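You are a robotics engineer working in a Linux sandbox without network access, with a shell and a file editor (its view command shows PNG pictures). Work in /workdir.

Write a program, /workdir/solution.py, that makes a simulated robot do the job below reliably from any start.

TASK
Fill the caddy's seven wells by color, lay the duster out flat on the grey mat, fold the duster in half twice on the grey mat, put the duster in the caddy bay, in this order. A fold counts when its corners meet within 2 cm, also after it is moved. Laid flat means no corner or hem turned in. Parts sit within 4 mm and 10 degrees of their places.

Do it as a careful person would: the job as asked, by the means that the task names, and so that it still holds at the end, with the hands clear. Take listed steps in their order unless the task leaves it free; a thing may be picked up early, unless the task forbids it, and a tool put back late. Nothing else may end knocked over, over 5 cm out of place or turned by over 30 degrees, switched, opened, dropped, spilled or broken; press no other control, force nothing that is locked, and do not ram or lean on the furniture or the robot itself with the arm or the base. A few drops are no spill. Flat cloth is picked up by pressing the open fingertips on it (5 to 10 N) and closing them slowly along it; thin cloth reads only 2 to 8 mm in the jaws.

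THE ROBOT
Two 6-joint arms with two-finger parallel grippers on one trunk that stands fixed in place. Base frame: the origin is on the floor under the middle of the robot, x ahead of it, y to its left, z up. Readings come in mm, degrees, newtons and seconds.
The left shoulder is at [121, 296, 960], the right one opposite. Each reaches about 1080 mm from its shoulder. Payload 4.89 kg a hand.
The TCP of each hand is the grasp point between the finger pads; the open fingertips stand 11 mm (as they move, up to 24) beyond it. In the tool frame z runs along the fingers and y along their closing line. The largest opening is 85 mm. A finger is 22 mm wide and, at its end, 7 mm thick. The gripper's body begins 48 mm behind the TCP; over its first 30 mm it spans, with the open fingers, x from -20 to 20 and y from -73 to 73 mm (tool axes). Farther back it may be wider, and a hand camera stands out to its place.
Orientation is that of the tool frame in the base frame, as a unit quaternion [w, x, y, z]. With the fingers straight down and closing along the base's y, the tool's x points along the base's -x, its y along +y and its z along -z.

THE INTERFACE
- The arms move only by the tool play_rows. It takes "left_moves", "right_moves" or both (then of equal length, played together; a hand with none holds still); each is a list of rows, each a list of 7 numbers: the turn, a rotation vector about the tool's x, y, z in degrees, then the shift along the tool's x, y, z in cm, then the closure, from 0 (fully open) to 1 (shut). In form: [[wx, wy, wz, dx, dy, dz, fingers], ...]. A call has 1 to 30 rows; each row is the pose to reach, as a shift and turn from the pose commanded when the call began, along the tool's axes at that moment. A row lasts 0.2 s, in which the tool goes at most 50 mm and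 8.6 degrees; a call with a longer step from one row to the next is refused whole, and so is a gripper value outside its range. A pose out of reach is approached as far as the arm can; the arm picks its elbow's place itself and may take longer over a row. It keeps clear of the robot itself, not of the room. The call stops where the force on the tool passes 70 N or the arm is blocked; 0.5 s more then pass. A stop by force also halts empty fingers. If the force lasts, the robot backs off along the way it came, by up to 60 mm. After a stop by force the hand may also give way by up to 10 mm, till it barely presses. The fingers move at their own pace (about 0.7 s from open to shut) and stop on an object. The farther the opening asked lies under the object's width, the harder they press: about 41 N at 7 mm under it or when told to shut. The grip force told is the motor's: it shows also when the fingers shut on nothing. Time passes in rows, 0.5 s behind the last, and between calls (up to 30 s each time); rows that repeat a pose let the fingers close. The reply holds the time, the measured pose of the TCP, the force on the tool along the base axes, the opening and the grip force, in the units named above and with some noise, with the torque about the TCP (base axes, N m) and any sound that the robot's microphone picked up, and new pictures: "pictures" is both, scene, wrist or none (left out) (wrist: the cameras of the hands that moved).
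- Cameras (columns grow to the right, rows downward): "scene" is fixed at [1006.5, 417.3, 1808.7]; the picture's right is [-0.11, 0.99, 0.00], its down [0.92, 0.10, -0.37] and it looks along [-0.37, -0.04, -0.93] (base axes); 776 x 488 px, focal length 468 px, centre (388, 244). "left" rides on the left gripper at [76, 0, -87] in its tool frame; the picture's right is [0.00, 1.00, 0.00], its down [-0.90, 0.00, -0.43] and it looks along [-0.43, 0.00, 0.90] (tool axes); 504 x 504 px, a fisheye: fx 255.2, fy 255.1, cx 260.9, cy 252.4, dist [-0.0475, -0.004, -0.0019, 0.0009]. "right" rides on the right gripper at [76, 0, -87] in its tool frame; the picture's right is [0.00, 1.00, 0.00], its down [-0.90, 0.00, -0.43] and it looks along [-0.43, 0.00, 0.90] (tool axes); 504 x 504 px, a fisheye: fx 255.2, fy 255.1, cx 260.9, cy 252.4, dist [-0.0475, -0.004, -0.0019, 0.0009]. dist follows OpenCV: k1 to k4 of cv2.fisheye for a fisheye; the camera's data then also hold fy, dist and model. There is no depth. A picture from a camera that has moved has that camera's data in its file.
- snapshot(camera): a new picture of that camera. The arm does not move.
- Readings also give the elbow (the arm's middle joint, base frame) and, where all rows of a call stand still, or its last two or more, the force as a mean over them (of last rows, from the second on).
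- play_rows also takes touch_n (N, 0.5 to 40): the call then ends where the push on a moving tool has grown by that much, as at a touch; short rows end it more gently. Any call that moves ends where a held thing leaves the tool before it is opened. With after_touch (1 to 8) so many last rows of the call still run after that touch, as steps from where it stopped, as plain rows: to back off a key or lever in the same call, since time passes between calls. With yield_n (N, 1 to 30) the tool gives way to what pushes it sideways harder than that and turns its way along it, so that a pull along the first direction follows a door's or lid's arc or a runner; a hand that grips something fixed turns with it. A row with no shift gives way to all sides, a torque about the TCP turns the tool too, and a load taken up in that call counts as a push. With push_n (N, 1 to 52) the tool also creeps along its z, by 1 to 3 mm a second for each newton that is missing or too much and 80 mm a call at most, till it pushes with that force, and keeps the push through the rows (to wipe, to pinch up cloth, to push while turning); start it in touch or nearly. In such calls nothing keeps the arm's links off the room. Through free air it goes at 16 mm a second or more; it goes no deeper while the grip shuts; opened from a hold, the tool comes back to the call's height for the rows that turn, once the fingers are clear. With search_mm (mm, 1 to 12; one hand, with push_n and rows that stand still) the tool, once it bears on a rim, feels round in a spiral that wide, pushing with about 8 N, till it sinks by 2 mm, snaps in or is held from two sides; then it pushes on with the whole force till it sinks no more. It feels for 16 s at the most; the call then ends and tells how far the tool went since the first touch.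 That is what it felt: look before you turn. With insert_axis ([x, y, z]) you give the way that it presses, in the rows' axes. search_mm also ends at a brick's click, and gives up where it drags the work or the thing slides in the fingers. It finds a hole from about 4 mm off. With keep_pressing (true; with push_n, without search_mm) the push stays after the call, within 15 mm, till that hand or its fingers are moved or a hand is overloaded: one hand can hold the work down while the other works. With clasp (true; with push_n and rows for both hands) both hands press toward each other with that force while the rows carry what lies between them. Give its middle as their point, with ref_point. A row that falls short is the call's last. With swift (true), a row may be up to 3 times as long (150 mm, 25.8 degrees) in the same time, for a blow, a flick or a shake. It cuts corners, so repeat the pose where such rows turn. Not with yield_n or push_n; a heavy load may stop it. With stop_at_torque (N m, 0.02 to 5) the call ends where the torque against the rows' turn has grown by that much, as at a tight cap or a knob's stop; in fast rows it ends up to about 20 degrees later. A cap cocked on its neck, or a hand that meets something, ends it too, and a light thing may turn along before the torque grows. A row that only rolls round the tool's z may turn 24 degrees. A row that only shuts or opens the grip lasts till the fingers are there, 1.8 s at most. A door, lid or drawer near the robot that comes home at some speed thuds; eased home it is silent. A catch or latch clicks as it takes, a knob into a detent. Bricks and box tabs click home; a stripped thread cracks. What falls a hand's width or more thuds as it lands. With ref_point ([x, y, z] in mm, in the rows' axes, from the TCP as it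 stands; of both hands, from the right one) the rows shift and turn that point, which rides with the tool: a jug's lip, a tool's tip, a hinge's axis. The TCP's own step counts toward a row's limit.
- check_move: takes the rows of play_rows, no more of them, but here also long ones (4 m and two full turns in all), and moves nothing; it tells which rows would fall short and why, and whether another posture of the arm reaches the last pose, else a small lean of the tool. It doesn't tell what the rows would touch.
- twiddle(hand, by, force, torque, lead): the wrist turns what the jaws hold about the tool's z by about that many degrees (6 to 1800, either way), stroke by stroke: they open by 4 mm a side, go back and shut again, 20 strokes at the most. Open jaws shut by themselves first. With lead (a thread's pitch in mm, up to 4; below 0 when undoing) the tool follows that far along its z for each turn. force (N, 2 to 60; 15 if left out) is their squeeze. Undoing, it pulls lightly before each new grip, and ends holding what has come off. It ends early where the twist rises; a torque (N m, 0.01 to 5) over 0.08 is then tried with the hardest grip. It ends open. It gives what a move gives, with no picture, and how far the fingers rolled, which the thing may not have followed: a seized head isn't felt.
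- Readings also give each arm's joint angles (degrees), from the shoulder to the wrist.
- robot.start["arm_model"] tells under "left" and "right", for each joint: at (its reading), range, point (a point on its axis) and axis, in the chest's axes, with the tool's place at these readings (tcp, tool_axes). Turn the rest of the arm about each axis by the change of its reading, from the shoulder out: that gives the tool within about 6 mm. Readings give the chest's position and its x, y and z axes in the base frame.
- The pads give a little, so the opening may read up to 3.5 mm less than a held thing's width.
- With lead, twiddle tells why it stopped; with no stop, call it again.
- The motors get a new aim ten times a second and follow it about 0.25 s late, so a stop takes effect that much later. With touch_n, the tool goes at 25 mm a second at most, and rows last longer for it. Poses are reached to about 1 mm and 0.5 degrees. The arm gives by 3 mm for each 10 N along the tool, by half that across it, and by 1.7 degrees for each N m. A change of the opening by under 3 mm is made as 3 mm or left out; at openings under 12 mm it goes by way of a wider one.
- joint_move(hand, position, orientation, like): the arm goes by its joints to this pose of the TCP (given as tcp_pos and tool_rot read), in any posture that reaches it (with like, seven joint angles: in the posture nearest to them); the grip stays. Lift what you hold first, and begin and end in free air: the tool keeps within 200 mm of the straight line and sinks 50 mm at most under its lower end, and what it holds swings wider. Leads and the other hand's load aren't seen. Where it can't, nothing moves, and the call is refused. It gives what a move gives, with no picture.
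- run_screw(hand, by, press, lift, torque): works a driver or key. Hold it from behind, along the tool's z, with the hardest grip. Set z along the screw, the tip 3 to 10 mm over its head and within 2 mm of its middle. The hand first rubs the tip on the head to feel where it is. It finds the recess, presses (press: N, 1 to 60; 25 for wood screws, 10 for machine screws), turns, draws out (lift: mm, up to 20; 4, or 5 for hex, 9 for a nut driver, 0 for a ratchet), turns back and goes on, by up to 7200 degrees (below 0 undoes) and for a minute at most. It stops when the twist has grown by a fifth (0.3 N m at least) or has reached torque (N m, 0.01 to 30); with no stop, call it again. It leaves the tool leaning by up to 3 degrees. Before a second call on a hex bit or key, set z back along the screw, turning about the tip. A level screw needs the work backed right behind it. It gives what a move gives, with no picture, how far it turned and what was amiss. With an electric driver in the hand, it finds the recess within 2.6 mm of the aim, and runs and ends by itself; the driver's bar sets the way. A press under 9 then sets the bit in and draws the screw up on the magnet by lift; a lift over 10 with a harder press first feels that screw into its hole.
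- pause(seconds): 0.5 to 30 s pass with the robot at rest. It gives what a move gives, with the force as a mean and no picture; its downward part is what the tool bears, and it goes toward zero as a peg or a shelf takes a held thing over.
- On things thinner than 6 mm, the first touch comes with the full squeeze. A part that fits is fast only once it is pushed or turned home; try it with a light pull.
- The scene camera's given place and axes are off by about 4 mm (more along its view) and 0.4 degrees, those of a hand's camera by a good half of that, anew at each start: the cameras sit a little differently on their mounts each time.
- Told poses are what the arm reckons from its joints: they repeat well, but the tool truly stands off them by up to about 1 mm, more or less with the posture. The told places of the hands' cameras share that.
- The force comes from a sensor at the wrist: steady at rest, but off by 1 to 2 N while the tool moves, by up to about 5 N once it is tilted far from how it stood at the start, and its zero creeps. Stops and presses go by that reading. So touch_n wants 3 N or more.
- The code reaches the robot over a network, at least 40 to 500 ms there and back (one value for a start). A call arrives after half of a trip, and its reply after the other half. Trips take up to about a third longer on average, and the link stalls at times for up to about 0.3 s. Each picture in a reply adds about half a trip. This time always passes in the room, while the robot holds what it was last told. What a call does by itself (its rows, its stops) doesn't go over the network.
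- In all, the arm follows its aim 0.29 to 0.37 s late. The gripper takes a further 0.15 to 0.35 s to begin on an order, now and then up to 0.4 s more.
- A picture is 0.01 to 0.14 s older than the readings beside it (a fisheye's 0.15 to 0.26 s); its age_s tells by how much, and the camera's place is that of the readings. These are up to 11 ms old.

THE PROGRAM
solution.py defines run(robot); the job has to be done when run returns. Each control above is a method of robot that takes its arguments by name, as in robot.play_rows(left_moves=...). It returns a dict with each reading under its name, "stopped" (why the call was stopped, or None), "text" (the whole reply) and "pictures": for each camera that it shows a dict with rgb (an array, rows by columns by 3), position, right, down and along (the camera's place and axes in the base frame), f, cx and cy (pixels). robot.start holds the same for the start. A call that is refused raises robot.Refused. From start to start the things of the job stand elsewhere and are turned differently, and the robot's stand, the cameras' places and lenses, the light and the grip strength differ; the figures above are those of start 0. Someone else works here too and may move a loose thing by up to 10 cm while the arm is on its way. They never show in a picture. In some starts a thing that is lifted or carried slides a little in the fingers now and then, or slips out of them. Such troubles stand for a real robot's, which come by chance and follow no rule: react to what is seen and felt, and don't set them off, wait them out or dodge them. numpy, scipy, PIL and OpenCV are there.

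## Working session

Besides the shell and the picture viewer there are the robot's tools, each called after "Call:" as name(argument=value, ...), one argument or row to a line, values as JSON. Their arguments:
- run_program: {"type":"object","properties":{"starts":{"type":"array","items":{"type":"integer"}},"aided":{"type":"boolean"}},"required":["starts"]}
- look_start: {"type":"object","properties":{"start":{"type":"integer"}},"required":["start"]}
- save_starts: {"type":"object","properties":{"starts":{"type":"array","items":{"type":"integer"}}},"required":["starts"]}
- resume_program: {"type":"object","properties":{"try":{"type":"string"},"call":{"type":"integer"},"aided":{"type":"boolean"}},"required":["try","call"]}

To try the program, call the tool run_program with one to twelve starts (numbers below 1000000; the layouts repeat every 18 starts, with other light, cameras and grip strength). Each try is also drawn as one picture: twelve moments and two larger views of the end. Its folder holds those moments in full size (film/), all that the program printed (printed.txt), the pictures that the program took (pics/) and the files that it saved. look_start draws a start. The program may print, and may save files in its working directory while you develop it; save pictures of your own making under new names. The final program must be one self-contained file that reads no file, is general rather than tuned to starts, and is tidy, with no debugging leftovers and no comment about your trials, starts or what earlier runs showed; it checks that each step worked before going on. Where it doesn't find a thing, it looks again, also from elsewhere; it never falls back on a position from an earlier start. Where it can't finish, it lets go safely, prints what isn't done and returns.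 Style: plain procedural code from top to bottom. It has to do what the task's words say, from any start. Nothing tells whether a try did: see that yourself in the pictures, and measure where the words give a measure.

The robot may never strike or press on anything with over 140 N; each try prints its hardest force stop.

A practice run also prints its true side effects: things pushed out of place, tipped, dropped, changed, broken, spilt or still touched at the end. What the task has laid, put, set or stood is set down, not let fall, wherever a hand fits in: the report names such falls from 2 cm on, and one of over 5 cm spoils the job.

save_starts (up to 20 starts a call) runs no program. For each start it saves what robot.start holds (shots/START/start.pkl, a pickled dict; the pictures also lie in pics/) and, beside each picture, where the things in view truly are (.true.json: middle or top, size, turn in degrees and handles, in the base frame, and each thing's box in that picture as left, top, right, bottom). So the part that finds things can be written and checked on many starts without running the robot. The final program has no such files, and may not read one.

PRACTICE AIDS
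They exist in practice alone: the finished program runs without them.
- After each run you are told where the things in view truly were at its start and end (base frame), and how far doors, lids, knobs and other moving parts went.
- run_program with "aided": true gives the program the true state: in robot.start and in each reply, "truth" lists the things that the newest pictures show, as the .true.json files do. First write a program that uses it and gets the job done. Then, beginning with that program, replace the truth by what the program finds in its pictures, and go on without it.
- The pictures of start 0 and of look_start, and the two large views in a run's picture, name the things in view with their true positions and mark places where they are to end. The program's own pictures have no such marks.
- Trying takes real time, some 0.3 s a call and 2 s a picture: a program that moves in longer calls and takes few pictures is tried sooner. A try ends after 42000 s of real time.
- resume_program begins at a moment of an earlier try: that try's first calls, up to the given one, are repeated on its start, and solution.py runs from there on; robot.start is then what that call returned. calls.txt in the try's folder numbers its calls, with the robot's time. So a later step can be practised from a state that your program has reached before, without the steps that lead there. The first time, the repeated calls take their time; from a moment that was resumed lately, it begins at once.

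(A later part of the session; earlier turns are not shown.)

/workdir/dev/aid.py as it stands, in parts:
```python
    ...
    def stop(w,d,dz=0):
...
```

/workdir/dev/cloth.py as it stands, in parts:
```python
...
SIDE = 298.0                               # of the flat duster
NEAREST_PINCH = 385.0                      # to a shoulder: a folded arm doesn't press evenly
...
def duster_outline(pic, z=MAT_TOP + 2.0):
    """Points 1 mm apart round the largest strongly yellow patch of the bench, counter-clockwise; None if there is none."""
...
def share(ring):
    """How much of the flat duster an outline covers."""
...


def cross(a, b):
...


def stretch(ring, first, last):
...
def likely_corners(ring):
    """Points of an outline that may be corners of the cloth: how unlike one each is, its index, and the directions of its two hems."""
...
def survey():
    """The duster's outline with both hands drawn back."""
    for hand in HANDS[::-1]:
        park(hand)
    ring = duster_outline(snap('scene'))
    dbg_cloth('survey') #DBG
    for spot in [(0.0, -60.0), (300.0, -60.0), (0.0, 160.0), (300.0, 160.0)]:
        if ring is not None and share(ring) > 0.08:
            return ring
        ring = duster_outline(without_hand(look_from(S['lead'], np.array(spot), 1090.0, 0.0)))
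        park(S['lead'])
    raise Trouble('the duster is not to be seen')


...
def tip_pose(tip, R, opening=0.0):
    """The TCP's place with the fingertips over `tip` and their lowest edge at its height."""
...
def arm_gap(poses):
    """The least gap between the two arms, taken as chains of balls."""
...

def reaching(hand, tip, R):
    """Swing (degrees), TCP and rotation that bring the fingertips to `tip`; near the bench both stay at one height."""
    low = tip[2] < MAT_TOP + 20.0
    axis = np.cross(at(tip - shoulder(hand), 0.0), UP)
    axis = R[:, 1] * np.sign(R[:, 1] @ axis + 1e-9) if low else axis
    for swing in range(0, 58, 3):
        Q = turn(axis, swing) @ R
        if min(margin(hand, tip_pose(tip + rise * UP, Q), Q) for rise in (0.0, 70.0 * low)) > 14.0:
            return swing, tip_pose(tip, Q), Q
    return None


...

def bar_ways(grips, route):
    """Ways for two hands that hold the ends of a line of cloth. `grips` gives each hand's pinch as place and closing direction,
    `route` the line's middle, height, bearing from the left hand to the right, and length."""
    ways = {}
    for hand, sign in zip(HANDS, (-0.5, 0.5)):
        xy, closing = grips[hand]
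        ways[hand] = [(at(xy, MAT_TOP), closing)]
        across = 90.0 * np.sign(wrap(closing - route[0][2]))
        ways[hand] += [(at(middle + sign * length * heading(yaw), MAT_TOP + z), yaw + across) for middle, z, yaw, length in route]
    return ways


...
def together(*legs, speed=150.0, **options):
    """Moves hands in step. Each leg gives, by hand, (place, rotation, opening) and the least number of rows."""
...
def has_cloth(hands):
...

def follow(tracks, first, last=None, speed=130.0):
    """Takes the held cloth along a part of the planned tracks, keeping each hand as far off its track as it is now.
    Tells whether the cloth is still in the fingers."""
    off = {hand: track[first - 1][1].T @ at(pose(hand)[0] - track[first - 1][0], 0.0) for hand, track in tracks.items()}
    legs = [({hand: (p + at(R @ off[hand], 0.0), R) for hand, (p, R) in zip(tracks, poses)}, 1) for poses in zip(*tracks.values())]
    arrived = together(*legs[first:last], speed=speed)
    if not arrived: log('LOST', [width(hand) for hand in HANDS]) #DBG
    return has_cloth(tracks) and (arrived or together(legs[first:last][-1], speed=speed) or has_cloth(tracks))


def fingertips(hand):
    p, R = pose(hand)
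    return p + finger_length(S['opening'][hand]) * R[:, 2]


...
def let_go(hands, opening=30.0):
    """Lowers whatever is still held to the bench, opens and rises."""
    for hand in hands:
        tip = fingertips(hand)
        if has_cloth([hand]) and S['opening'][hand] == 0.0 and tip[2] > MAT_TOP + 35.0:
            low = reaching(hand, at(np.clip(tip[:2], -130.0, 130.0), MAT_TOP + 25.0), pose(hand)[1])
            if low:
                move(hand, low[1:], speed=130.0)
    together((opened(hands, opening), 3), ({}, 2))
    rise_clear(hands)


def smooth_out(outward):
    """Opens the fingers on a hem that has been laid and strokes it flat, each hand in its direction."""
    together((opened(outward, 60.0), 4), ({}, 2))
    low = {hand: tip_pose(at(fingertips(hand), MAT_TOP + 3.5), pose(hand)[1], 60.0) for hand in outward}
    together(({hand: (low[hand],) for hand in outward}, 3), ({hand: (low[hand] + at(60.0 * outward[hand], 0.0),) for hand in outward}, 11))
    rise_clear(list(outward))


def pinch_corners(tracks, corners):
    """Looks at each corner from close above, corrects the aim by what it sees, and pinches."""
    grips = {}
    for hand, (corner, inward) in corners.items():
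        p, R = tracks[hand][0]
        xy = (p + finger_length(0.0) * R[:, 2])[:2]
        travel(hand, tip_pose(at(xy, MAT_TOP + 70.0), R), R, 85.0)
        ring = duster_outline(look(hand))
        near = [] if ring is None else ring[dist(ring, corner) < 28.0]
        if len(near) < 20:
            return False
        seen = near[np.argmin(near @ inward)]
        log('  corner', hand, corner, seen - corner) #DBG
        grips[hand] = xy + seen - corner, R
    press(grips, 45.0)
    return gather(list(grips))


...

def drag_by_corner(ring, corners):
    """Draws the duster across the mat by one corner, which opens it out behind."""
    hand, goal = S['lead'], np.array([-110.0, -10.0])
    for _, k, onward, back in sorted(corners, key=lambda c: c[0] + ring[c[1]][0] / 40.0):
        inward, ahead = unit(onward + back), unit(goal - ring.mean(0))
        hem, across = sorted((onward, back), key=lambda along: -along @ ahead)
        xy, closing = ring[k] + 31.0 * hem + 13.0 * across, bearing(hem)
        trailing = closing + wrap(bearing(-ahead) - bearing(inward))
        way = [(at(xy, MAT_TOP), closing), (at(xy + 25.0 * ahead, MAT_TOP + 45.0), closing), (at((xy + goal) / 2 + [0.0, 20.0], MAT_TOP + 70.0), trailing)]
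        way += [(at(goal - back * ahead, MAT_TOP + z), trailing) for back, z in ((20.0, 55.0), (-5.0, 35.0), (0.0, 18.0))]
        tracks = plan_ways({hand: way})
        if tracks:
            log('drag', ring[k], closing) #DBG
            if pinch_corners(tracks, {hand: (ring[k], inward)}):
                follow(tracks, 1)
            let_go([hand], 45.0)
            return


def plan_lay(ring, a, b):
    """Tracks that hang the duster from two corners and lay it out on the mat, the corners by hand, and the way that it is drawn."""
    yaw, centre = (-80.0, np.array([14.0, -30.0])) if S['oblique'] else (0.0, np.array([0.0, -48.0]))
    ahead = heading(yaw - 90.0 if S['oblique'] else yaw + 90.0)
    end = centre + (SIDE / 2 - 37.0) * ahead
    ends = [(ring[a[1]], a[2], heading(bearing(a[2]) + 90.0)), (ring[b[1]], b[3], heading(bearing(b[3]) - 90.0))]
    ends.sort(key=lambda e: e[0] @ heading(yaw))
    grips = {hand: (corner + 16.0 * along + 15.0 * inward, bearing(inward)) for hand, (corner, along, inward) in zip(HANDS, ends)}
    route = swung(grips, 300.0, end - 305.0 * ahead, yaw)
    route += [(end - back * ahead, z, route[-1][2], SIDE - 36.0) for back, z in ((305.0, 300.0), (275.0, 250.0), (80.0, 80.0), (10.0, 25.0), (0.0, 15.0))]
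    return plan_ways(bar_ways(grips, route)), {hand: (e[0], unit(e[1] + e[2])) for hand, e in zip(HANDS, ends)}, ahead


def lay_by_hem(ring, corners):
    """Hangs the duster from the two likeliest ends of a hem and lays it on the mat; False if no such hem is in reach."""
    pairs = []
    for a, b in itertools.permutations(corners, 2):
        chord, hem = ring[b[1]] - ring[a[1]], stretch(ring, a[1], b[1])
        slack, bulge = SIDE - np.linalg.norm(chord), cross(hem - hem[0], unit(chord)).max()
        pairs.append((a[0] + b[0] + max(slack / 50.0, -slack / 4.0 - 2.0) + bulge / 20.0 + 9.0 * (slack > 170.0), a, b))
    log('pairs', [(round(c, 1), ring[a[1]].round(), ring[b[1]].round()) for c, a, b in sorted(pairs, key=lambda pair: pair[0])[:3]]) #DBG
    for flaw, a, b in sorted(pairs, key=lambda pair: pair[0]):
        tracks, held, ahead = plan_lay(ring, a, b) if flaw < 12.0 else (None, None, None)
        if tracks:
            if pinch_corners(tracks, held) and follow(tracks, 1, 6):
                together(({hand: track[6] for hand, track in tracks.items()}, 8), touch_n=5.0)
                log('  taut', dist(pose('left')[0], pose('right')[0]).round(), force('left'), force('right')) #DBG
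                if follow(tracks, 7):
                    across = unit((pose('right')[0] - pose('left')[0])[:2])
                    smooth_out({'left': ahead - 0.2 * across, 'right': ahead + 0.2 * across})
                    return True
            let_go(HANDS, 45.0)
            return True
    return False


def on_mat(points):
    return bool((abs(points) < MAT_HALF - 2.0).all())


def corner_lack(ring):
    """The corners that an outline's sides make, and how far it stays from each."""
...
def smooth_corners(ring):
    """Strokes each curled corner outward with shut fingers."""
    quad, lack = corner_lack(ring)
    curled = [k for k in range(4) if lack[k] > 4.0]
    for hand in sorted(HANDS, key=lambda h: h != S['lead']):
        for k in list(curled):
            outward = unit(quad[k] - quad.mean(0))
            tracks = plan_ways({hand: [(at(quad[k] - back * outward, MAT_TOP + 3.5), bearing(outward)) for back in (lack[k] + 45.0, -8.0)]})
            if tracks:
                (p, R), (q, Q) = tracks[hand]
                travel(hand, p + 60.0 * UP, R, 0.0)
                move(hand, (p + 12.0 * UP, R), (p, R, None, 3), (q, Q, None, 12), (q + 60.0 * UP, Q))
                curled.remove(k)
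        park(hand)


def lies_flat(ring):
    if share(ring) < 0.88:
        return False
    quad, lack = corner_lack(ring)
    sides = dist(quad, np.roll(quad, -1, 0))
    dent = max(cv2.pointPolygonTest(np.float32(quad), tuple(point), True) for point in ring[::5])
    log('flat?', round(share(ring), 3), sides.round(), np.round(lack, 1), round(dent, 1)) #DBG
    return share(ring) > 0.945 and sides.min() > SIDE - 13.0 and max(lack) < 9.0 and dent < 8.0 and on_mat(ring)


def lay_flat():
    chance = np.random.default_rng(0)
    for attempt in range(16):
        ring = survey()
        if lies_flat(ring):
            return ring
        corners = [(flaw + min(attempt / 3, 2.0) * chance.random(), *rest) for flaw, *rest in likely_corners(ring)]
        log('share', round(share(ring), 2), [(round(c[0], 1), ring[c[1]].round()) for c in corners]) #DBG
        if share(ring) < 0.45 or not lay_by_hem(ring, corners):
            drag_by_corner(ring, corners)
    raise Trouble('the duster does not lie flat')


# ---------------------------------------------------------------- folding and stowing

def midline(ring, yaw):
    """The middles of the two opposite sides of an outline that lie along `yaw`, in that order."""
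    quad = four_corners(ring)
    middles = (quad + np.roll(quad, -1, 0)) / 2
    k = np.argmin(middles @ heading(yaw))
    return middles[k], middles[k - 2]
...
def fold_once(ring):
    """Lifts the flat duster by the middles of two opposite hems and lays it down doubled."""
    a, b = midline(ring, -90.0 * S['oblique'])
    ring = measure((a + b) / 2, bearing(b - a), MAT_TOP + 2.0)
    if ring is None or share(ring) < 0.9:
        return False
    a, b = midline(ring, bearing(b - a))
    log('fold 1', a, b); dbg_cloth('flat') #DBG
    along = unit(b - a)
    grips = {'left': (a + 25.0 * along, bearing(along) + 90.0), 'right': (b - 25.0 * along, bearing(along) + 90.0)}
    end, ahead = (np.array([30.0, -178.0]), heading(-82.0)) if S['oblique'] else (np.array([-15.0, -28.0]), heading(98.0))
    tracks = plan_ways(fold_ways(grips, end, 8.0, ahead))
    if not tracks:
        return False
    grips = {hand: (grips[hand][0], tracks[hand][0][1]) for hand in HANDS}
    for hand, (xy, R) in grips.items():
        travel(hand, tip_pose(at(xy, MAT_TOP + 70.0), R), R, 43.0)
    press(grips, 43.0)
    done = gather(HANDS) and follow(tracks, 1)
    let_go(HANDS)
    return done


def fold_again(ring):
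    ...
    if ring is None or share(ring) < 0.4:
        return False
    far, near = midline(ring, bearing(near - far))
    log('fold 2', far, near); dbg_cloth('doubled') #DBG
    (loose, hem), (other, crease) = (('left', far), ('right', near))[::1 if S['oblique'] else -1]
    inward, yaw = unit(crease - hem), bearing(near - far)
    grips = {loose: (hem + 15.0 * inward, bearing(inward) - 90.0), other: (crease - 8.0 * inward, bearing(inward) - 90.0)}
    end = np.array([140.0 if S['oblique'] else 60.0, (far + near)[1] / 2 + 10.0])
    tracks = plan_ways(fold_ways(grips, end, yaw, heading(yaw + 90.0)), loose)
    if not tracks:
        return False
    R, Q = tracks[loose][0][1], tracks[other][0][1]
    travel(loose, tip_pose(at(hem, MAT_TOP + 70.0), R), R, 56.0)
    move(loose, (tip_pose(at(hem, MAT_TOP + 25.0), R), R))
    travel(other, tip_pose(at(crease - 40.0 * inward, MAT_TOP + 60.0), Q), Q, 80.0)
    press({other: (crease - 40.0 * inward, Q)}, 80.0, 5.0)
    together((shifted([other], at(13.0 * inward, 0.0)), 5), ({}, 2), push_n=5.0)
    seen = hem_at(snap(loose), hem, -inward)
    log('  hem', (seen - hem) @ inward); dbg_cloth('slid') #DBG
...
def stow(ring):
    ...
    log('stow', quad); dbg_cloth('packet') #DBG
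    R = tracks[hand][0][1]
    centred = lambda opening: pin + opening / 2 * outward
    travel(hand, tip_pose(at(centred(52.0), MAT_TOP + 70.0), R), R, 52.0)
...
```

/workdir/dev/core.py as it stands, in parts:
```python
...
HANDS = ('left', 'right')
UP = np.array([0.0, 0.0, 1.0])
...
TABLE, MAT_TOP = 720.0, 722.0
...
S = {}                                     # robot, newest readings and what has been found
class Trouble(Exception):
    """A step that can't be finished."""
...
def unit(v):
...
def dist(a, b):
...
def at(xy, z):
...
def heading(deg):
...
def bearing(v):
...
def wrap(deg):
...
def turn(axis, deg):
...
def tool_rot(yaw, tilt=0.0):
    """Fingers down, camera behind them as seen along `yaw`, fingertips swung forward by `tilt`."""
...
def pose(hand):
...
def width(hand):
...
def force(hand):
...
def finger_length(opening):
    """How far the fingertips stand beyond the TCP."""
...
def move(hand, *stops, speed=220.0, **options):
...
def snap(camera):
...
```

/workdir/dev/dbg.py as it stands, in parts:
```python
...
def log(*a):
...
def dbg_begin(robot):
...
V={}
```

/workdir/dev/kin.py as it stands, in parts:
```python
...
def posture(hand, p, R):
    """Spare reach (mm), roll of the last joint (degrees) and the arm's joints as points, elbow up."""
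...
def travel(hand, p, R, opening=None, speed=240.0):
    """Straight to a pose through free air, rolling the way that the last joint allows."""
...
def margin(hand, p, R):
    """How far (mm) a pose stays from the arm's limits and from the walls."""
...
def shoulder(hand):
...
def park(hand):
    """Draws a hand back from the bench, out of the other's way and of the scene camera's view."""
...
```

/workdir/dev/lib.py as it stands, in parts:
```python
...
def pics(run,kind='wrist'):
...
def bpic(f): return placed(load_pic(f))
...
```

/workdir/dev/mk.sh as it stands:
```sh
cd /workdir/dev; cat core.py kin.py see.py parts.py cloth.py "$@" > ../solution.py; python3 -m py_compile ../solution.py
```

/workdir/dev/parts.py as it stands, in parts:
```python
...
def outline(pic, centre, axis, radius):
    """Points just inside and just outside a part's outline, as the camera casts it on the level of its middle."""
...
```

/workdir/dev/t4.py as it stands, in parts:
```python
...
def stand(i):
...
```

View /workdir/my/a.png

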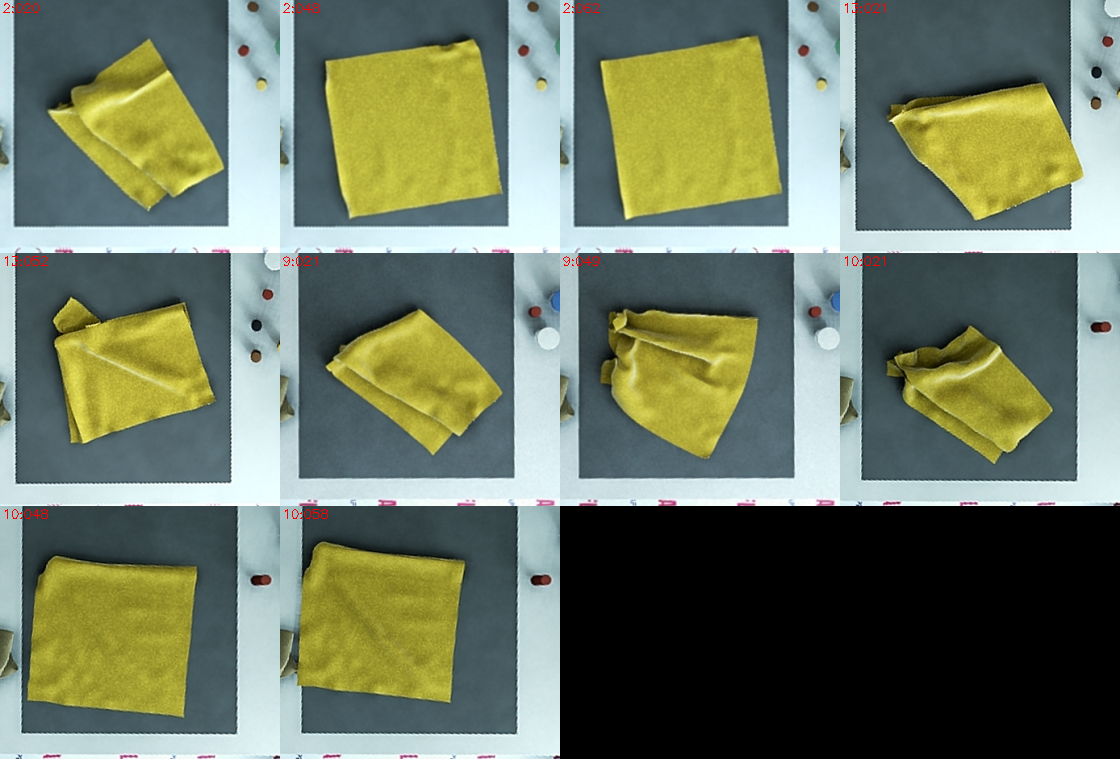

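```bash
cd /workdir; python3 - <<'EOF'
s=open('dev/cloth.py').read()
def sub(a,b,new):
    global s
    i=s.index(a); j=s.index(b,i)
    s=s[:i]+new+s[j:]
sub('def reaching(','def bar_ways(','''def reaching(hand, tip, R, opening=0.0):
    """TCP and rotation that bring the fingertips to `tip`, swung outward as far as the reach asks for, and that swing
    (degrees; infinite if none does). Near the bench both fingertips stay at one height."""
    low = tip[2] < MAT_TOP + 20.0
    axis = np.cross(at(tip - shoulder(hand), 0.0), UP)
    axis = R[:, 1] * np.sign(R[:, 1] @ axis + 1e-9) if low else axis
    for swing in range(0, 58, 3):
        Q = turn(axis, swing) @ R
        if min(margin(hand, tip_pose(tip + rise * UP, Q), Q) for rise in (0.0, 70.0 * low)) > 6.0:
            return tip_pose(tip, Q, opening), Q, swing
    return tip_pose(tip, R, opening), R, np.inf


def plan_ways(ways, leaning=None):
    """Fingertip places and upright rotations along each hand's way, a list of places and closing directions that begins
    with the pinch; None if the arms can't go there. The leaning hand has its fingertips swung toward the left of the
    closing direction, its camera under it."""
    choices = []
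    for hand, way in ways.items():
        choices.append([])
        for side, lean in [(90.0, 30.0)] if hand == leaning else [(90.0, 0.0), (-90.0, 0.0)]:
            track = [(tip, tool_rot(closing + side, lean)) for tip, closing in way]
            poses = [reaching(hand, *stop) for stop in track]
            swings, rolls = np.array([(swing, posture(hand, p, R)[1]) for p, R, swing in poses]).T
            if swings.max() < np.inf and np.all(abs(np.diff(rolls)) < 150.0) and dist(way[0][0], shoulder(hand)) > NEAREST_PINCH:
                choices[-1].append((swings.max() + 2 * swings[0] + abs(rolls).max() / 10, track, [stop[:2] for stop in poses]))
    for combination in sorted(itertools.product(*choices), key=lambda c: sum(choice[0] for choice in c)):
        if all(arm_gap(dict(zip(ways, poses))) > 12.0 for poses in zip(*[choice[2] for choice in combination])):
            return dict(zip(ways, [choice[1] for choice in combination]))
    return None


''')
sub('def follow(','def fingertips(','''def follow(tracks, first, last=None, speed=130.0):
    """Takes the held cloth along a part of the planned tracks, keeping each hand as far off its track as it is now.
    Tells whether the cloth is still in the fingers."""
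    off = {hand: track[first - 1][1].T @ at(fingertips(hand) - track[first - 1][0], 0.0) for hand, track in tracks.items()}
    legs = [({hand: reaching(hand, tip + at(R @ off[hand], 0.0), R)[:2] for hand, (tip, R) in zip(tracks, stops)}, 1) for stops in zip(*tracks.values())]
    arrived = together(*legs[first:last], speed=speed)
    if not arrived: log('LOST', [width(hand) for hand in HANDS]) #DBG
    return has_cloth(tracks) and (arrived or together(legs[first:last][-1], speed=speed) or has_cloth(tracks))


''')
s=s.replace("""            low = reaching(hand, at(np.clip(tip[:2], -130.0, 130.0), MAT_TOP + 25.0), pose(hand)[1])
            if low:
                move(hand, low[1:], speed=130.0)
""","""            move(hand, reaching(hand, at(np.clip(tip[:2], -130.0, 130.0), MAT_TOP + 25.0), pose(hand)[1])[:2], speed=130.0)
""")
sub('def smooth_out(','def pinch_corners(','''def stroke(hand, start, end, R, opening):
    """Sweeps the fingertips just over the cloth, which lays down what stands up, and rises."""
    (p, P, _), (q, Q, _) = (reaching(hand, at(xy, MAT_TOP + 3.5), R, opening) for xy in (start, end))
    move(hand, (p + 10.0 * UP, P), (p, P, None, 3), (q, Q, None, 11))
    move(hand, (pose(hand)[0] + 55.0 * UP, None))


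''')
s=s.replace("""        p, R = tracks[hand][0]
        xy = (p + finger_length(0.0) * R[:, 2])[:2]
        travel(hand, tip_pose(at(xy, MAT_TOP + 70.0), R), R, 85.0)""","""        xy, R = tracks[hand][0][0][:2], reaching(hand, *tracks[hand][0])[1]
        travel(hand, tip_pose(at(xy, MAT_TOP + 70.0), R), R, 85.0)""")
sub('def drag_by_corner(','def plan_lay(','''def drag_by_corner(ring, corners):
    """Draws the duster across the mat by one corner, which opens it out behind."""
    hand, goal = S['lead'], np.array([-110.0, -10.0] if ring[:, 0].mean() > 50.0 else [230.0, -70.0])
    ahead = unit(goal - ring.mean(0))
    for _, k, onward, back in sorted(corners, key=lambda c: c[0] - ring[c[1]] @ ahead / 40.0):
        inward = unit(onward + back)
        hem, across = sorted((onward, back), key=lambda along: -along @ ahead)
        xy, closing = ring[k] + 31.0 * hem + 13.0 * across, bearing(hem)
        trailing = closing + wrap(bearing(-ahead) - bearing(inward))
        way = [(at(xy, MAT_TOP), closing), (at(xy + 25.0 * ahead, MAT_TOP + 60.0), closing), (at(xy + 0.35 * (goal - xy), MAT_TOP + V.get('dz', 190.0)), trailing)]
        way += [(at(goal - short * ahead, MAT_TOP + z), trailing) for short, z in ((30.0, 65.0), (-5.0, 35.0), (0.0, 18.0))]
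        tracks = plan_ways({hand: way})
        if tracks:
            log('drag', ring[k], closing) #DBG
            if pinch_corners(tracks, {hand: (ring[k], inward)}):
                follow(tracks, 1)
            let_go([hand], 45.0)
            return


''')
sub('def lay_by_hem(','def on_mat(','''def hem_flaw(ring, a, b):
    """How unlike one whole hem the outline is between two corners. A short one must have a notch, where a pleat ends."""
    chord, hem = ring[b[1]] - ring[a[1]], stretch(ring, a[1], b[1])
    slack, aside = SIDE - np.linalg.norm(chord), cross(hem - hem[0], unit(chord))
    hull = cv2.convexHull(np.float32(hem))
    notch = max(cv2.pointPolygonTest(hull, tuple(point), True) for point in hem[aside > np.minimum(aside.min(), -1.0) - 1.0][::3])
    return a[0] + b[0] + max(slack / np.interp(notch, [4.0, 9.0], [20.0, 100.0]), -slack / 4.0 - 2.0) + aside.max() / 20.0 + 9.0 * (slack > 175.0)


def lay_by_hem(ring, corners):
    """Hangs the duster from the two likeliest ends of a hem and lays it on the mat; False if no such hem is in reach."""
    pairs = sorted(((hem_flaw(ring, a, b), a, b) for a, b in itertools.permutations(corners, 2)), key=lambda pair: pair[0])
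    log('pairs', [(round(c, 1), ring[a[1]].round(), ring[b[1]].round()) for c, a, b in pairs[:3]]) #DBG
    for flaw, a, b in pairs:
        tracks, held, ahead = plan_lay(ring, a, b) if flaw < 13.0 else (None, None, None)
        if tracks:
            if pinch_corners(tracks, held) and follow(tracks, 1, 6):
                together(({hand: reaching(hand, *track[6])[:2] for hand, track in tracks.items()}, 8), touch_n=7.0)
                log('  taut', dist(fingertips('left'), fingertips('right')).round(), force('left'), force('right'), width('left'), width('right')) #DBG
                if follow(tracks, 7):
                    middle = (fingertips('left') + fingertips('right'))[:2] / 2
                    for hand in HANDS:
                        xy = fingertips(hand)[:2]
                        move(hand, (None, None, 60.0, 4), (None, None, None, 2))
                        stroke(hand, xy, xy + 60.0 * ahead + 12.0 * unit(xy - middle), tracks[hand][-1][1], 60.0)
                        park(hand)
                    return True
            let_go(HANDS, 45.0)
            return True
    return False


''')
s=s.replace("""    hull = cv2.convexHull(np.float32(hem))
    notch = max(cv2.pointPolygonTest(hull, tuple(point), True) for point in hem[aside > np.minimum(aside.min(), -1.0) - 1.0][::3])
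""","""    hull = cv2.convexHull(np.float32([*hem, hem.mean(0) + 200.0 * heading(bearing(chord) + 90.0)]))
    notch = max(cv2.pointPolygonTest(hull, tuple(point), True) for point in hem[::3])
""")
sub("            tracks = plan_ways({hand: [(at(quad[k] - back * outward","                curled.remove(k)","""            ends = quad[k] - (lack[k] + 45.0) * outward, quad[k] + 8.0 * outward
            tracks = plan_ways({hand: [(at(xy, MAT_TOP), bearing(outward)) for xy in ends]})
            if tracks:
                p, R, _ = reaching(hand, *tracks[hand][0])
                travel(hand, p + 60.0 * UP, R, 0.0)
                stroke(hand, *ends, tracks[hand][0][1], 0.0)
""")
sub("def lay_flat(","# ---------------------------------------------------------------- folding",'''def lay_flat():
    """Drags, hangs and strokes the duster till it lies flat on the mat; tells its outline."""
    chance, strokes = np.random.default_rng(int(S['now']['clock'])), 0
    for attempt in range(V.get('tries', 16)):
        ring = survey()
        if lies_flat(ring):
            return ring
        if strokes < 2 and share(ring) > 0.925 and on_mat(ring) and 4.0 < corner_lack(ring)[1].max() < 20.0:
            smooth_corners(ring)
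            strokes += 1
            continue
        strokes = 0
        corners = [(flaw + min(attempt / 4, 2.0) * chance.random(), *rest) for flaw, *rest in likely_corners(ring)]
        log('share', round(share(ring), 2), [(round(c[0], 1), ring[c[1]].round()) for c in corners]) #DBG
        if share(ring) < 0.42 or not lay_by_hem(ring, corners):
            drag_by_corner(ring, corners)
    raise Trouble('the duster does not lie flat')


''')
s=s.replace("max(lack) < 9.0 and dent < 8.0","max(lack) < 7.0 and dent < 7.0")
# folds: adapt to tracks of (tip, upright rotation)
s=s.replace("grips = {hand: (grips[hand][0], tracks[hand][0][1]) for hand in HANDS}","grips = {hand: (grips[hand][0], reaching(hand, *tracks[hand][0])[1]) for hand in HANDS}")
s=s.replace("R, Q = tracks[loose][0][1], tracks[other][0][1]","R, Q = (reaching(hand, *tracks[hand][0])[1] for hand in (loose, other))")
s=s.replace("    R = tracks[hand][0][1]\n    centred","    R = reaching(hand, *tracks[hand][0])[1]\n    centred")
s=s.replace("""    for hand in HANDS[::-1]:
        park(hand)
    ring = duster_outline(snap('scene'))""","""    for hand in HANDS + HANDS:
        park(hand)
    ring = duster_outline(snap('scene'))""")
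open('dev/cloth.py','w').write(s)
EOF
cat > dev/t6.py <<'EOF'
from t4 import *
for run,i,k in (('065',2,1),('065',13,1),('065',13,2),('065',9,1),('065',9,2),('065',10,1),('065',10,2),('064',2,1),('064',5,1),('064',9,1),('063',4,1),('063',12,1),('062',0,1),('062',1,1),('062',2,1),('062',6,1)):
    stand(i); fs=pics('/workdir/runs/%s_start%d'%(run,i),'scene'); ring=duster_outline(bpic(fs[1:][k]))
    C=likely_corners(ring)
    P=sorted(((hem_flaw(ring,a,b),a,b) for a,b in itertools.permutations(C,2)),key=lambda p:p[0])
    print(run,i,k,round(share(ring),2),[(round(c,1),ring[a[1]].round().astype(int).tolist(),ring[b[1]].round().astype(int).tolist(),'ok' if plan_lay(ring,a,b)[0] else '-') for c,a,b in P[:4] if c<13])
EOF
cd dev; python3 t6.py
```

```text
065 2 1 0.61 [(2.6, [184, -112], [46, 126], 'ok'), (3.7, [46, 126], [-136, -10], '-'), (6.1, [45, -187], [184, -112], '-'), (8.5, [-136, -10], [45, -187], 'ok')]
065 13 1 0.65 [(6.0, [147, 44], [-136, -2], '-'), (6.9, [23, -208], [220, -127], '-'), (7.4, [-136, -2], [23, -208], 'ok'), (8.1, [220, -127], [147, 44], 'ok')]
065 13 2 0.63 [(4.4, [112, 107], [-96, 118], '-'), (4.8, [-96, -151], [167, -75], '-'), (7.2, [167, -75], [112, 107], 'ok'), (7.5, [-96, 118], [-96, -151], 'ok')]
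065 9 1 0.53 [(4.9, [54, -173], [181, -60], '-'), (7.1, [-145, -13], [54, -173], 'ok'), (7.1, [181, -60], [30, 96], '-'), (7.9, [30, 96], [-145, -13], 'ok')]
065 9 2 0.65 [(3.6, [136, 78], [-138, 90], 'ok'), (3.8, [41, -181], [136, 78], 'ok'), (7.2, [-155, -32], [41, -181], 'ok'), (11.6, [136, 78], [-155, -32], 'ok')]
065 10 1 0.47 [(5.5, [163, -92], [15, 64], 'ok'), (5.8, [54, -189], [163, -92], '-'), (9.0, [-143, -23], [54, -189], 'ok'), (9.7, [15, 64], [-143, -23], 'ok')]
065 10 2 0.89 [(2.3, [-178, -158], [108, -190], 'ok'), (2.8, [108, -190], [133, 86], 'ok'), (3.6, [133, 86], [-133, 105], 'ok'), (5.7, [-133, 105], [-178, -158], '-')]
064 2 1 0.65 [(4.9, [187, -151], [96, 110], 'ok'), (6.7, [96, 110], [-134, 12], '-'), (9.3, [96, 110], [-136, -41], '-')]
064 5 1 0.73 [(5.5, [43, -211], [196, -141], '-'), (5.5, [196, -141], [106, 90], 'ok'), (7.6, [106, 90], [-137, 13], '-'), (8.6, [-137, 13], [43, -211], 'ok')]
064 9 1 0.46 [(4.6, [121, -132], [174, -3], '-'), (7.6, [-134, -10], [121, -132], 'ok'), (7.6, [174, -3], [-18, 104], '-'), (8.7, [121, -132], [-18, 104], '-')]
063 4 1 0.78 [(2.7, [199, -144], [89, 113], 'ok'), (3.3, [40, -219], [199, -144], '-'), (6.0, [-157, -24], [40, -219], 'ok'), (6.1, [89, 113], [-157, -24], '-')]
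063 12 1 0.8 [(2.2, [197, -145], [88, 124], '-'), (3.1, [35, -223], [197, -145], 'ok'), (6.2, [88, 124], [-142, 9], 'ok'), (7.1, [-142, 9], [35, -223], 'ok')]
062 0 1 0.48 [(6.9, [-22, -193], [197, -74], '-'), (7.7, [197, -74], [180, 76], 'ok'), (8.1, [-67, -156], [197, -74], '-'), (10.0, [111, 93], [-67, -156], 'ok')]
062 1 1 0.49 [(8.3, [246, 89], [76, 72], 'ok'), (9.8, [-24, -178], [190, -71], 'ok'), (10.5, [190, -71], [246, 89], '-'), (10.6, [76, 72], [-52, -149], 'ok')]
062 2 1 0.61 [(7.0, [-38, -184], [213, -48], '-'), (7.7, [25, 100], [-38, -184], 'ok'), (8.6, [224, 88], [25, 100], '-'), (12.7, [213, -48], [224, 88], 'ok')]
062 6 1 0.59 [(5.7, [-52, -181], [219, -126], 'ok'), (6.2, [219, -126], [196, 82], '-'), (6.2, [219, -126], [153, 94], '-'), (11.0, [53, 55], [-52, -181], 'ok')]
```

```bash
cd /workdir/dev; cat > t7.py <<'EOF'
from t4 import *
import lib
def why(ways,leaning=None):
    T={}
    for hand,way in ways.items():
        for side in (90,-90):
            P=[reaching(hand,tip,tool_rot(c+side)) for tip,c in way]
            T[hand,side]=P
            print('  ',hand,side,[(s if s<99 else 'X',int(posture(hand,p,R)[1])) for p,R,s in P][::2],int(dist(way[0][0],shoulder(hand))))
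    for a in (90,-90):
        for b in (90,-90):
            print('   gap',a,b,[int(arm_gap({'left':l[:2],'right':r[:2]})) for l,r in zip(T['left',a],T['right',b])])
lib.plan_ways=why
for run,i,k,n in (('065',9,1,0),('065',10,1,1),('064',5,1,0),('063',4,1,1)):
    stand(i); fs=pics('/workdir/runs/%s_start%d'%(run,i),'scene'); ring=duster_outline(bpic(fs[1:][k]))
    C=likely_corners(ring)
    P=sorted(((hem_flaw(ring,a,b),a,b) for a,b in itertools.permutations(C,2)),key=lambda p:p[0])
    print(run,i,ring[P[n][1][1]].round(),ring[P[n][2][1]].round()); plan_lay(ring,*P[n][1:])
EOF
python3 t7.py
```

```text
065 9 [  54. -173.] [181. -60.]
   left 90 [('X', 170), (0, 156), (0, 133), (0, 117), (0, 110), (0, 108)] 839
   left -90 [(0, -9), (0, -23), (0, -46), (0, -62), (0, -69), (0, -71)] 839
   right 90 [(0, 131), (0, 119), (0, 93), (0, 86), (0, 87), (0, 87)] 691
   right -90 [(0, -48), (0, -60), (0, -86), (0, -93), (0, -92), (0, -92)] 691
   gap 90 90 [-13, -13, -13, -13, -13, -13, 107, 107, 107, 107, 107]
   gap 90 -90 [-56, -59, -59, -59, -59, -59, 50, 50, 50, 50, 50]
   gap -90 90 [4, 4, 20, 32, 38, 38, 162, 162, 162, 162, 162]
   gap -90 -90 [-13, -13, -13, -13, -13, -13, 107, 107, 107, 107, 107]
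065 10 [  54. -189.] [163. -92.]
   left 90 [(0, 150), (0, 148), (0, 123), (0, 104), (0, 100), (0, 99)] 729
   left -90 [(0, -29), (0, -31), (0, -56), (0, -75), (0, -79), (0, -80)] 729
   right 90 [(0, 115), (0, 105), (0, 78), (0, 70), (0, 76), (0, 77)] 715
   right -90 [(0, -64), (0, -74), (0, -101), (0, -109), (0, -103), (0, -102)] 715
   gap 90 90 [-33, -36, -36, -36, -36, -36, 107, 107, 107, 107, 107]
   gap 90 -90 [-46, -57, -57, -57, -57, -57, 50, 50, 50, 50, 50]
   gap -90 90 [-1, -1, 8, 12, 12, 12, 162, 162, 162, 162, 162]
   gap -90 -90 [-36, -36, -36, -36, -36, -36, 107, 107, 107, 107, 107]
064 5 [  43. -211.] [ 196. -141.]
   left 90 [(0, 150), ('X', 170), (0, -156), (0, -142), (0, -159), (15, -165)] 560
   left -90 [(0, -29), (0, -9), (0, 23), (0, 37), (0, 20), (0, 12)] 560
   right 90 [(0, 113), (15, 127), ('X', 170), ('X', -167), ('X', 178), ('X', 174)] 903
   right -90 [(0, -66), (15, -52), (24, -9), (18, 13), (9, 0), (12, -6)] 903
   gap 90 90 [-40, -40, -14, 15, -37, -11, 92, 90, 71, 5, 2]
   gap 90 -90 [-40, -40, -14, 19, 61, 91, 160, 148, 88, 21, 35]
   gap -90 90 [-55, -58, -32, -27, -58, -58, 50, 50, 50, 50, 50]
   gap -90 -90 [-40, -40, -14, 19, 38, 48, 148, 141, 88, 48, 33]
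063 4 [  40. -219.] [ 199. -144.]
   left 90 [(0, 151), ('X', 170), (0, -156), (0, -142), (0, -159), (15, -165)] 560
   left -90 [(0, -28), (0, -9), (0, 23), (0, 37), (0, 20), (0, 12)] 560
   right 90 [(0, 129), (12, 126), ('X', 170), ('X', -167), ('X', 178), ('X', 174)] 899
   right -90 [(0, -50), (12, -53), (21, -9), (18, 13), (9, 0), (12, -6)] 899
   gap 90 90 [-29, -29, -14, 27, -28, 0, 92, 90, 71, 5, 2]
   gap 90 -90 [-29, -29, -14, 29, 59, 103, 160, 148, 88, 24, 35]
   gap -90 90 [-31, -59, -35, -19, -59, -59, 50, 50, 50, 50, 50]
   gap -90 -90 [-29, -29, -14, 29, 43, 58, 148, 141, 88, 48, 33]
```

```bash
cd /workdir; python3 - <<'EOF'
s=open('dev/cloth.py').read()
def sub(a,b,new):
    global s
    i=s.index(a); j=s.index(b,i)
    s=s[:i]+new+s[j:]
sub('def plan_ways(',"            poses = [reaching(hand, *stop) for stop in track]",'''def splayed(tip, yaw, other):
    """The tool's rotation along `yaw`, leaning away from the other hand's fingertips where they are close."""
    return tool_rot(yaw, np.clip((240.0 - dist(tip, other)) / 5.0, 0.0, 22.0) * np.sign(heading(yaw) @ (other - tip)[:2]))


def plan_ways(ways, leans=None):
    """Fingertip places and rotations along each hand's way, a list of places and closing directions that begins with the pinch;
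    None if the arms can't go there. `leans` may give, by hand, the tilt to keep toward the left of the closing direction."""
    choices = []
    for (hand, way), other in zip(ways.items(), reversed(ways.values())):
        choices.append([])
        for side in (90.0,) if leans and leans[hand] else (90.0, -90.0):
            track = [(tip, tool_rot(closing + side, leans[hand]) if leans else splayed(tip, closing + side, near)) for (tip, closing), (near, _) in zip(way, other)]
''')
s=s.replace("heading(yaw + 90.0)), loose)","heading(yaw + 90.0)), {loose: 30.0, other: 0.0})")
open('dev/cloth.py','w').write(s)
EOF
cd dev; python3 t6.py
```

```text
065 2 1 0.61 [(2.6, [184, -112], [46, 126], 'ok'), (3.7, [46, 126], [-136, -10], '-'), (6.1, [45, -187], [184, -112], '-'), (8.5, [-136, -10], [45, -187], 'ok')]
065 13 1 0.65 [(6.0, [147, 44], [-136, -2], '-'), (6.9, [23, -208], [220, -127], 'ok'), (7.4, [-136, -2], [23, -208], 'ok'), (8.1, [220, -127], [147, 44], 'ok')]
065 13 2 0.63 [(4.4, [112, 107], [-96, 118], '-'), (4.8, [-96, -151], [167, -75], '-'), (7.2, [167, -75], [112, 107], 'ok'), (7.5, [-96, 118], [-96, -151], 'ok')]
065 9 1 0.53 [(4.9, [54, -173], [181, -60], 'ok'), (7.1, [-145, -13], [54, -173], 'ok'), (7.1, [181, -60], [30, 96], '-'), (7.9, [30, 96], [-145, -13], 'ok')]
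065 9 2 0.65 [(3.6, [136, 78], [-138, 90], 'ok'), (3.8, [41, -181], [136, 78], 'ok'), (7.2, [-155, -32], [41, -181], 'ok'), (11.6, [136, 78], [-155, -32], 'ok')]
065 10 1 0.47 [(5.5, [163, -92], [15, 64], 'ok'), (5.8, [54, -189], [163, -92], 'ok'), (9.0, [-143, -23], [54, -189], 'ok'), (9.7, [15, 64], [-143, -23], 'ok')]
065 10 2 0.89 [(2.3, [-178, -158], [108, -190], 'ok'), (2.8, [108, -190], [133, 86], 'ok'), (3.6, [133, 86], [-133, 105], 'ok'), (5.7, [-133, 105], [-178, -158], '-')]
064 2 1 0.65 [(4.9, [187, -151], [96, 110], 'ok'), (6.7, [96, 110], [-134, 12], '-'), (9.3, [96, 110], [-136, -41], '-')]
064 5 1 0.73 [(5.5, [43, -211], [196, -141], 'ok'), (5.5, [196, -141], [106, 90], 'ok'), (7.6, [106, 90], [-137, 13], '-'), (8.6, [-137, 13], [43, -211], 'ok')]
064 9 1 0.46 [(4.6, [121, -132], [174, -3], 'ok'), (7.6, [-134, -10], [121, -132], 'ok'), (7.6, [174, -3], [-18, 104], '-'), (8.7, [121, -132], [-18, 104], '-')]
063 4 1 0.78 [(2.7, [199, -144], [89, 113], 'ok'), (3.3, [40, -219], [199, -144], 'ok'), (6.0, [-157, -24], [40, -219], 'ok'), (6.1, [89, 113], [-157, -24], '-')]
063 12 1 0.8 [(2.2, [197, -145], [88, 124], '-'), (3.1, [35, -223], [197, -145], 'ok'), (6.2, [88, 124], [-142, 9], 'ok'), (7.1, [-142, 9], [35, -223], 'ok')]
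062 0 1 0.48 [(6.9, [-22, -193], [197, -74], '-'), (7.7, [197, -74], [180, 76], 'ok'), (8.1, [-67, -156], [197, -74], '-'), (10.0, [111, 93], [-67, -156], 'ok')]
062 1 1 0.49 [(8.3, [246, 89], [76, 72], 'ok'), (9.8, [-24, -178], [190, -71], 'ok'), (10.5, [190, -71], [246, 89], 'ok'), (10.6, [76, 72], [-52, -149], 'ok')]
062 2 1 0.61 [(7.0, [-38, -184], [213, -48], '-'), (7.7, [25, 100], [-38, -184], 'ok'), (8.6, [224, 88], [25, 100], '-'), (12.7, [213, -48], [224, 88], 'ok')]
062 6 1 0.59 [(5.7, [-52, -181], [219, -126], 'ok'), (6.2, [219, -126], [196, 82], '-'), (6.2, [219, -126], [153, 94], '-'), (11.0, [53, 55], [-52, -181], 'ok')]
```

```bash
cd /workdir; cat > dev/e1.py <<'EOF'


def run(robot):
    dbg_begin(robot)
    V['tries']=7
    try:
        lay_flat()
    except Trouble as e: log(e)
EOF
sh dev/mk.sh dbg.py e1.py
cat > dev/ls.sh <<'EOF'
# ls.sh RUN pattern-to-drop starts...
r=$1; d=$2; shift; shift
for s in "$@"; do echo == $s; sed 's/array//g; s/out of reach, approached as far as the arm can//; s/  */ /g' /workdir/runs/${r}_start$s/log.txt | grep -v "$d" | cut -c1-140; done
EOF
```

```text
(no output)
```

Call:
run_program(
  starts=[13,5,9,10],
  aided=true,
)

```text
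start 13: the program ran to its end; ended at 371 s after 131 calls; force stops 0; side effects: none; picture: runs/066_start13/film.png
truly, at the start (base frame, mm): paint pot middle [918.0, 485.0, 746.0], turned 63.0 degrees; paint pot middle [1021.0, 385.0, 746.0], turned 161.0 degrees; paint pot middle [913.0, 379.0, 746.0], turned 136.0 degrees; wax stick middle [815.0, 363.0, 745.0], turned -50.0 degrees; wax stick middle [863.0, 449.0, 745.0], turned 92.0 degrees; wax stick middle [769.0, 385.0, 745.0], turned -51.0 degrees; wax stick middle [809.0, 424.0, 745.0], turned -178.0 degrees; duster middle [693.0, 235.0, 735.0], its own corners [[622.0, 258.0, 721.0], [614.0, 168.0, 720.0], [805.0, 282.0, 722.0], [725.0, 358.0, 722.0]], 35% lying open; grey mat top [582.0, 547.0, 722.0], turned -45.0 degrees; caddy bay top [862.0, 108.0, 726.0], turned -45.0 degrees
truly, at the end (base frame, mm): paint pot middle [918.0, 485.0, 746.0], turned 63.0 degrees; paint pot middle [1021.0, 385.0, 746.0], turned 161.0 degrees; paint pot middle [913.0, 379.0, 746.0], turned 136.0 degrees; wax stick middle [815.0, 363.0, 745.0], turned -50.0 degrees; wax stick middle [863.0, 449.0, 745.0], turned 92.0 degrees; wax stick middle [769.0, 385.0, 745.0], turned -51.0 degrees; wax stick middle [809.0, 424.0, 745.0], turned -178.0 degrees; duster middle [586.0, 461.0, 723.0], its own corners [[384.0, 417.0, 729.0], [625.0, 272.0, 721.0], [784.0, 506.0, 723.0], [540.0, 658.0, 732.0]], 98% lying open; grey mat top [582.0, 547.0, 722.0], turned -45.0 degrees; caddy bay top [862.0, 108.0, 726.0], turned -45.0 degrees; folded work shorts middle [71.0, 1007.0, 744.0], turned -44.0 degrees; folded work shorts middle [63.0, 1006.0, 728.0], turned -46.0 degrees; work shorts middle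 [310.0, 776.0, 746.0], its own corners (two of the hem, then the upper outer ends) [[384.0, 811.0, 721.0], [265.0, 680.0, 721.0], [314.0, 787.0, 741.0], [342.0, 773.0, 748.0]], the middle of its top edge [389.0, 798.0, 744.0], 21% lying open

start 5: the program ran to its end; ended at 224 s after 76 calls; force stops 0; side effects: none; picture: runs/066_start5/film.png
truly, at the start (base frame, mm): paint pot middle [936.0, 420.0, 746.0], turned 73.0 degrees; paint pot middle [863.0, 346.0, 746.0], turned -86.0 degrees; paint pot middle [847.0, 468.0, 746.0], turned -79.0 degrees; wax stick middle [1041.0, 483.0, 745.0], turned 9.0 degrees; wax stick middle [928.0, 497.0, 745.0], turned 20.0 degrees; wax stick middle [898.0, 585.0, 745.0], turned -138.0 degrees; wax stick middle [793.0, 375.0, 745.0], turned -44.0 degrees; duster middle [707.0, 240.0, 736.0], its own corners [[630.0, 251.0, 721.0], [630.0, 160.0, 721.0], [795.0, 315.0, 721.0], [693.0, 367.0, 722.0]], 36% lying open; grey mat top [582.0, 547.0, 722.0], turned -45.0 degrees; caddy bay top [862.0, 108.0, 726.0], turned -45.0 degrees; work shorts middle [310.0, 776.0, 746.0], its own corners (two of the hem, then the upper outer ends) [[384.0, 811.0, 721.0], [265.0, 680.0, 721.0], [314.0, 787.0, 741.0], [342.0, 773.0, 748.0]], the middle of its top edge [389.0, 799.0, 744.0], 21% lying open; touch-up caddy middle [906.0, 152.0, 738.0], turned -45.0 degrees
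truly, at the end (base frame, mm): paint pot middle [936.0, 420.0, 746.0], turned 73.0 degrees; paint pot middle [863.0, 346.0, 746.0], turned -86.0 degrees; paint pot middle [847.0, 468.0, 746.0], turned -79.0 degrees; wax stick middle [1041.0, 483.0, 745.0], turned 9.0 degrees; wax stick middle [928.0, 497.0, 745.0], turned 20.0 degrees; wax stick middle [898.0, 585.0, 745.0], turned -138.0 degrees; wax stick middle [793.0, 375.0, 745.0], turned -44.0 degrees; duster middle [565.0, 511.0, 723.0], its own corners [[586.0, 308.0, 729.0], [364.0, 481.0, 735.0], [541.0, 715.0, 730.0], [774.0, 534.0, 727.0]], 98% lying open; grey mat top [582.0, 547.0, 722.0], turned -45.0 degrees; caddy bay top [862.0, 108.0, 726.0], turned -45.0 degrees; folded work shorts middle [71.0, 1007.0, 744.0], turned -44.0 degrees; folded work shorts middle [63.0, 1006.0, 728.0], turned -46.0 degrees; work shorts middle [310.0, 776.0, 746.0], its own corners (two of the hem, then the upper outer ends) [[384.0, 811.0, 721.0], [265.0, 680.0, 721.0], [314.0, 787.0, 741.0], [342.0, 773.0, 748.0]], the middle of its top edge [389.0, 799.0, 744.0], 21% lying open

start 9: the program ran to its end; ended at 169 s after 61 calls; force stops 0; side effects: none; picture: runs/066_start9/film.png
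truly, at the start (base frame, mm): paint pot middle [837.0, -380.0, 746.0], turned 84.0 degrees; paint pot middle [1025.0, -562.0, 746.0], turned 155.0 degrees; paint pot middle [904.0, -407.0, 746.0], turned 91.0 degrees; wax stick middle [984.0, -450.0, 745.0], turned -4.0 degrees; wax stick middle [886.0, -360.0, 745.0], turned -100.0 degrees; wax stick middle [1026.0, -389.0, 745.0], turned -118.0 degrees; wax stick middle [878.0, -458.0, 745.0], turned -95.0 degrees; duster middle [693.0, -421.0, 735.0], its own corners [[646.0, -349.0, 721.0], [598.0, -427.0, 720.0], [822.0, -448.0, 721.0], [801.0, -345.0, 722.0]], 34% lying open; grey mat top [798.0, -125.0, 722.0], turned -90.0 degrees; caddy bay top [686.0, -633.0, 726.0], turned -90.0 degrees; touch-up caddy middle [748.0, -633.0, 738.0], turned -90.0 degrees; work shorts middle [768.0, 230.0, 746.0], its own corners (two of the hem, then the upper outer ends) [[845.0, 202.0, 721.0], [668.0, 194.0, 721.0], [779.0, 234.0, 741.0], [789.0, 205.0, 748.0]], the middle of its top edge [840.0, 189.0, 744.0], 21% lying open
truly, at the end (base frame, mm): paint pot middle [837.0, -380.0, 746.0], turned 84.0 degrees; paint pot middle [1025.0, -562.0, 746.0], turned 155.0 degrees; paint pot middle [904.0, -407.0, 746.0], turned 91.0 degrees; wax stick middle [984.0, -450.0, 745.0], turned -4.0 degrees; wax stick middle [886.0, -360.0, 745.0], turned -100.0 degrees; wax stick middle [1026.0, -389.0, 745.0], turned -118.0 degrees; wax stick middle [878.0, -458.0, 745.0], turned -95.0 degrees; duster middle [742.0, -129.0, 723.0], its own corners [[887.0, 19.0, 735.0], [887.0, -271.0, 732.0], [595.0, -276.0, 728.0], [595.0, 15.0, 727.0]], 99% lying open; grey mat top [798.0, -125.0, 722.0], turned -90.0 degrees; caddy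 bay top [686.0, -633.0, 726.0], turned -90.0 degrees

start 10: the program ran to its end; ended at 351 s after 135 calls; force stops 0; side effects: none; picture: runs/066_start10/film.png
truly, at the start (base frame, mm): paint pot middle [1065.0, -381.0, 746.0], turned 90.0 degrees; paint pot middle [1067.0, -164.0, 746.0], turned -118.0 degrees; paint pot middle [944.0, -281.0, 746.0], turned -90.0 degrees; wax stick middle [845.0, -281.0, 745.0], turned -37.0 degrees; wax stick middle [864.0, -209.0, 745.0], turned -16.0 degrees; wax stick middle [821.0, -357.0, 745.0], turned 4.0 degrees; wax stick middle [968.0, -348.0, 745.0], turned -57.0 degrees; duster middle [652.0, -273.0, 734.0], its own corners [[615.0, -212.0, 721.0], [559.0, -262.0, 720.0], [769.0, -301.0, 721.0], [726.0, -175.0, 721.0]], 34% lying open; grey mat top [798.0, 25.0, 722.0], turned -90.0 degrees; caddy bay top [686.0, -483.0, 726.0], turned -90.0 degrees; touch-up caddy middle [748.0, -483.0, 738.0], turned -90.0 degrees
truly, at the end (base frame, mm): paint pot middle [1065.0, -381.0, 746.0], turned 90.0 degrees; paint pot middle [1067.0, -164.0, 746.0], turned -118.0 degrees; paint pot middle [944.0, -281.0, 746.0], turned -90.0 degrees; wax stick middle [845.0, -281.0, 745.0], turned -37.0 degrees; wax stick middle [864.0, -209.0, 745.0], turned -16.0 degrees; wax stick middle [821.0, -357.0, 745.0], turned 4.0 degrees; wax stick middle [968.0, -348.0, 745.0], turned -57.0 degrees; duster middle [745.0, 27.0, 724.0], its own corners [[885.0, -125.0, 735.0], [892.0, 166.0, 724.0], [601.0, 177.0, 723.0], [599.0, -115.0, 731.0]], 97% lying open; grey mat top [798.0, 25.0, 722.0], turned -90.0 degrees; caddy bay top [686.0, -483.0, 726.0], turned -90.0 degrees; touch-up caddy middle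 [748.0, -483.0, 738.0], turned -90.0 degrees
```

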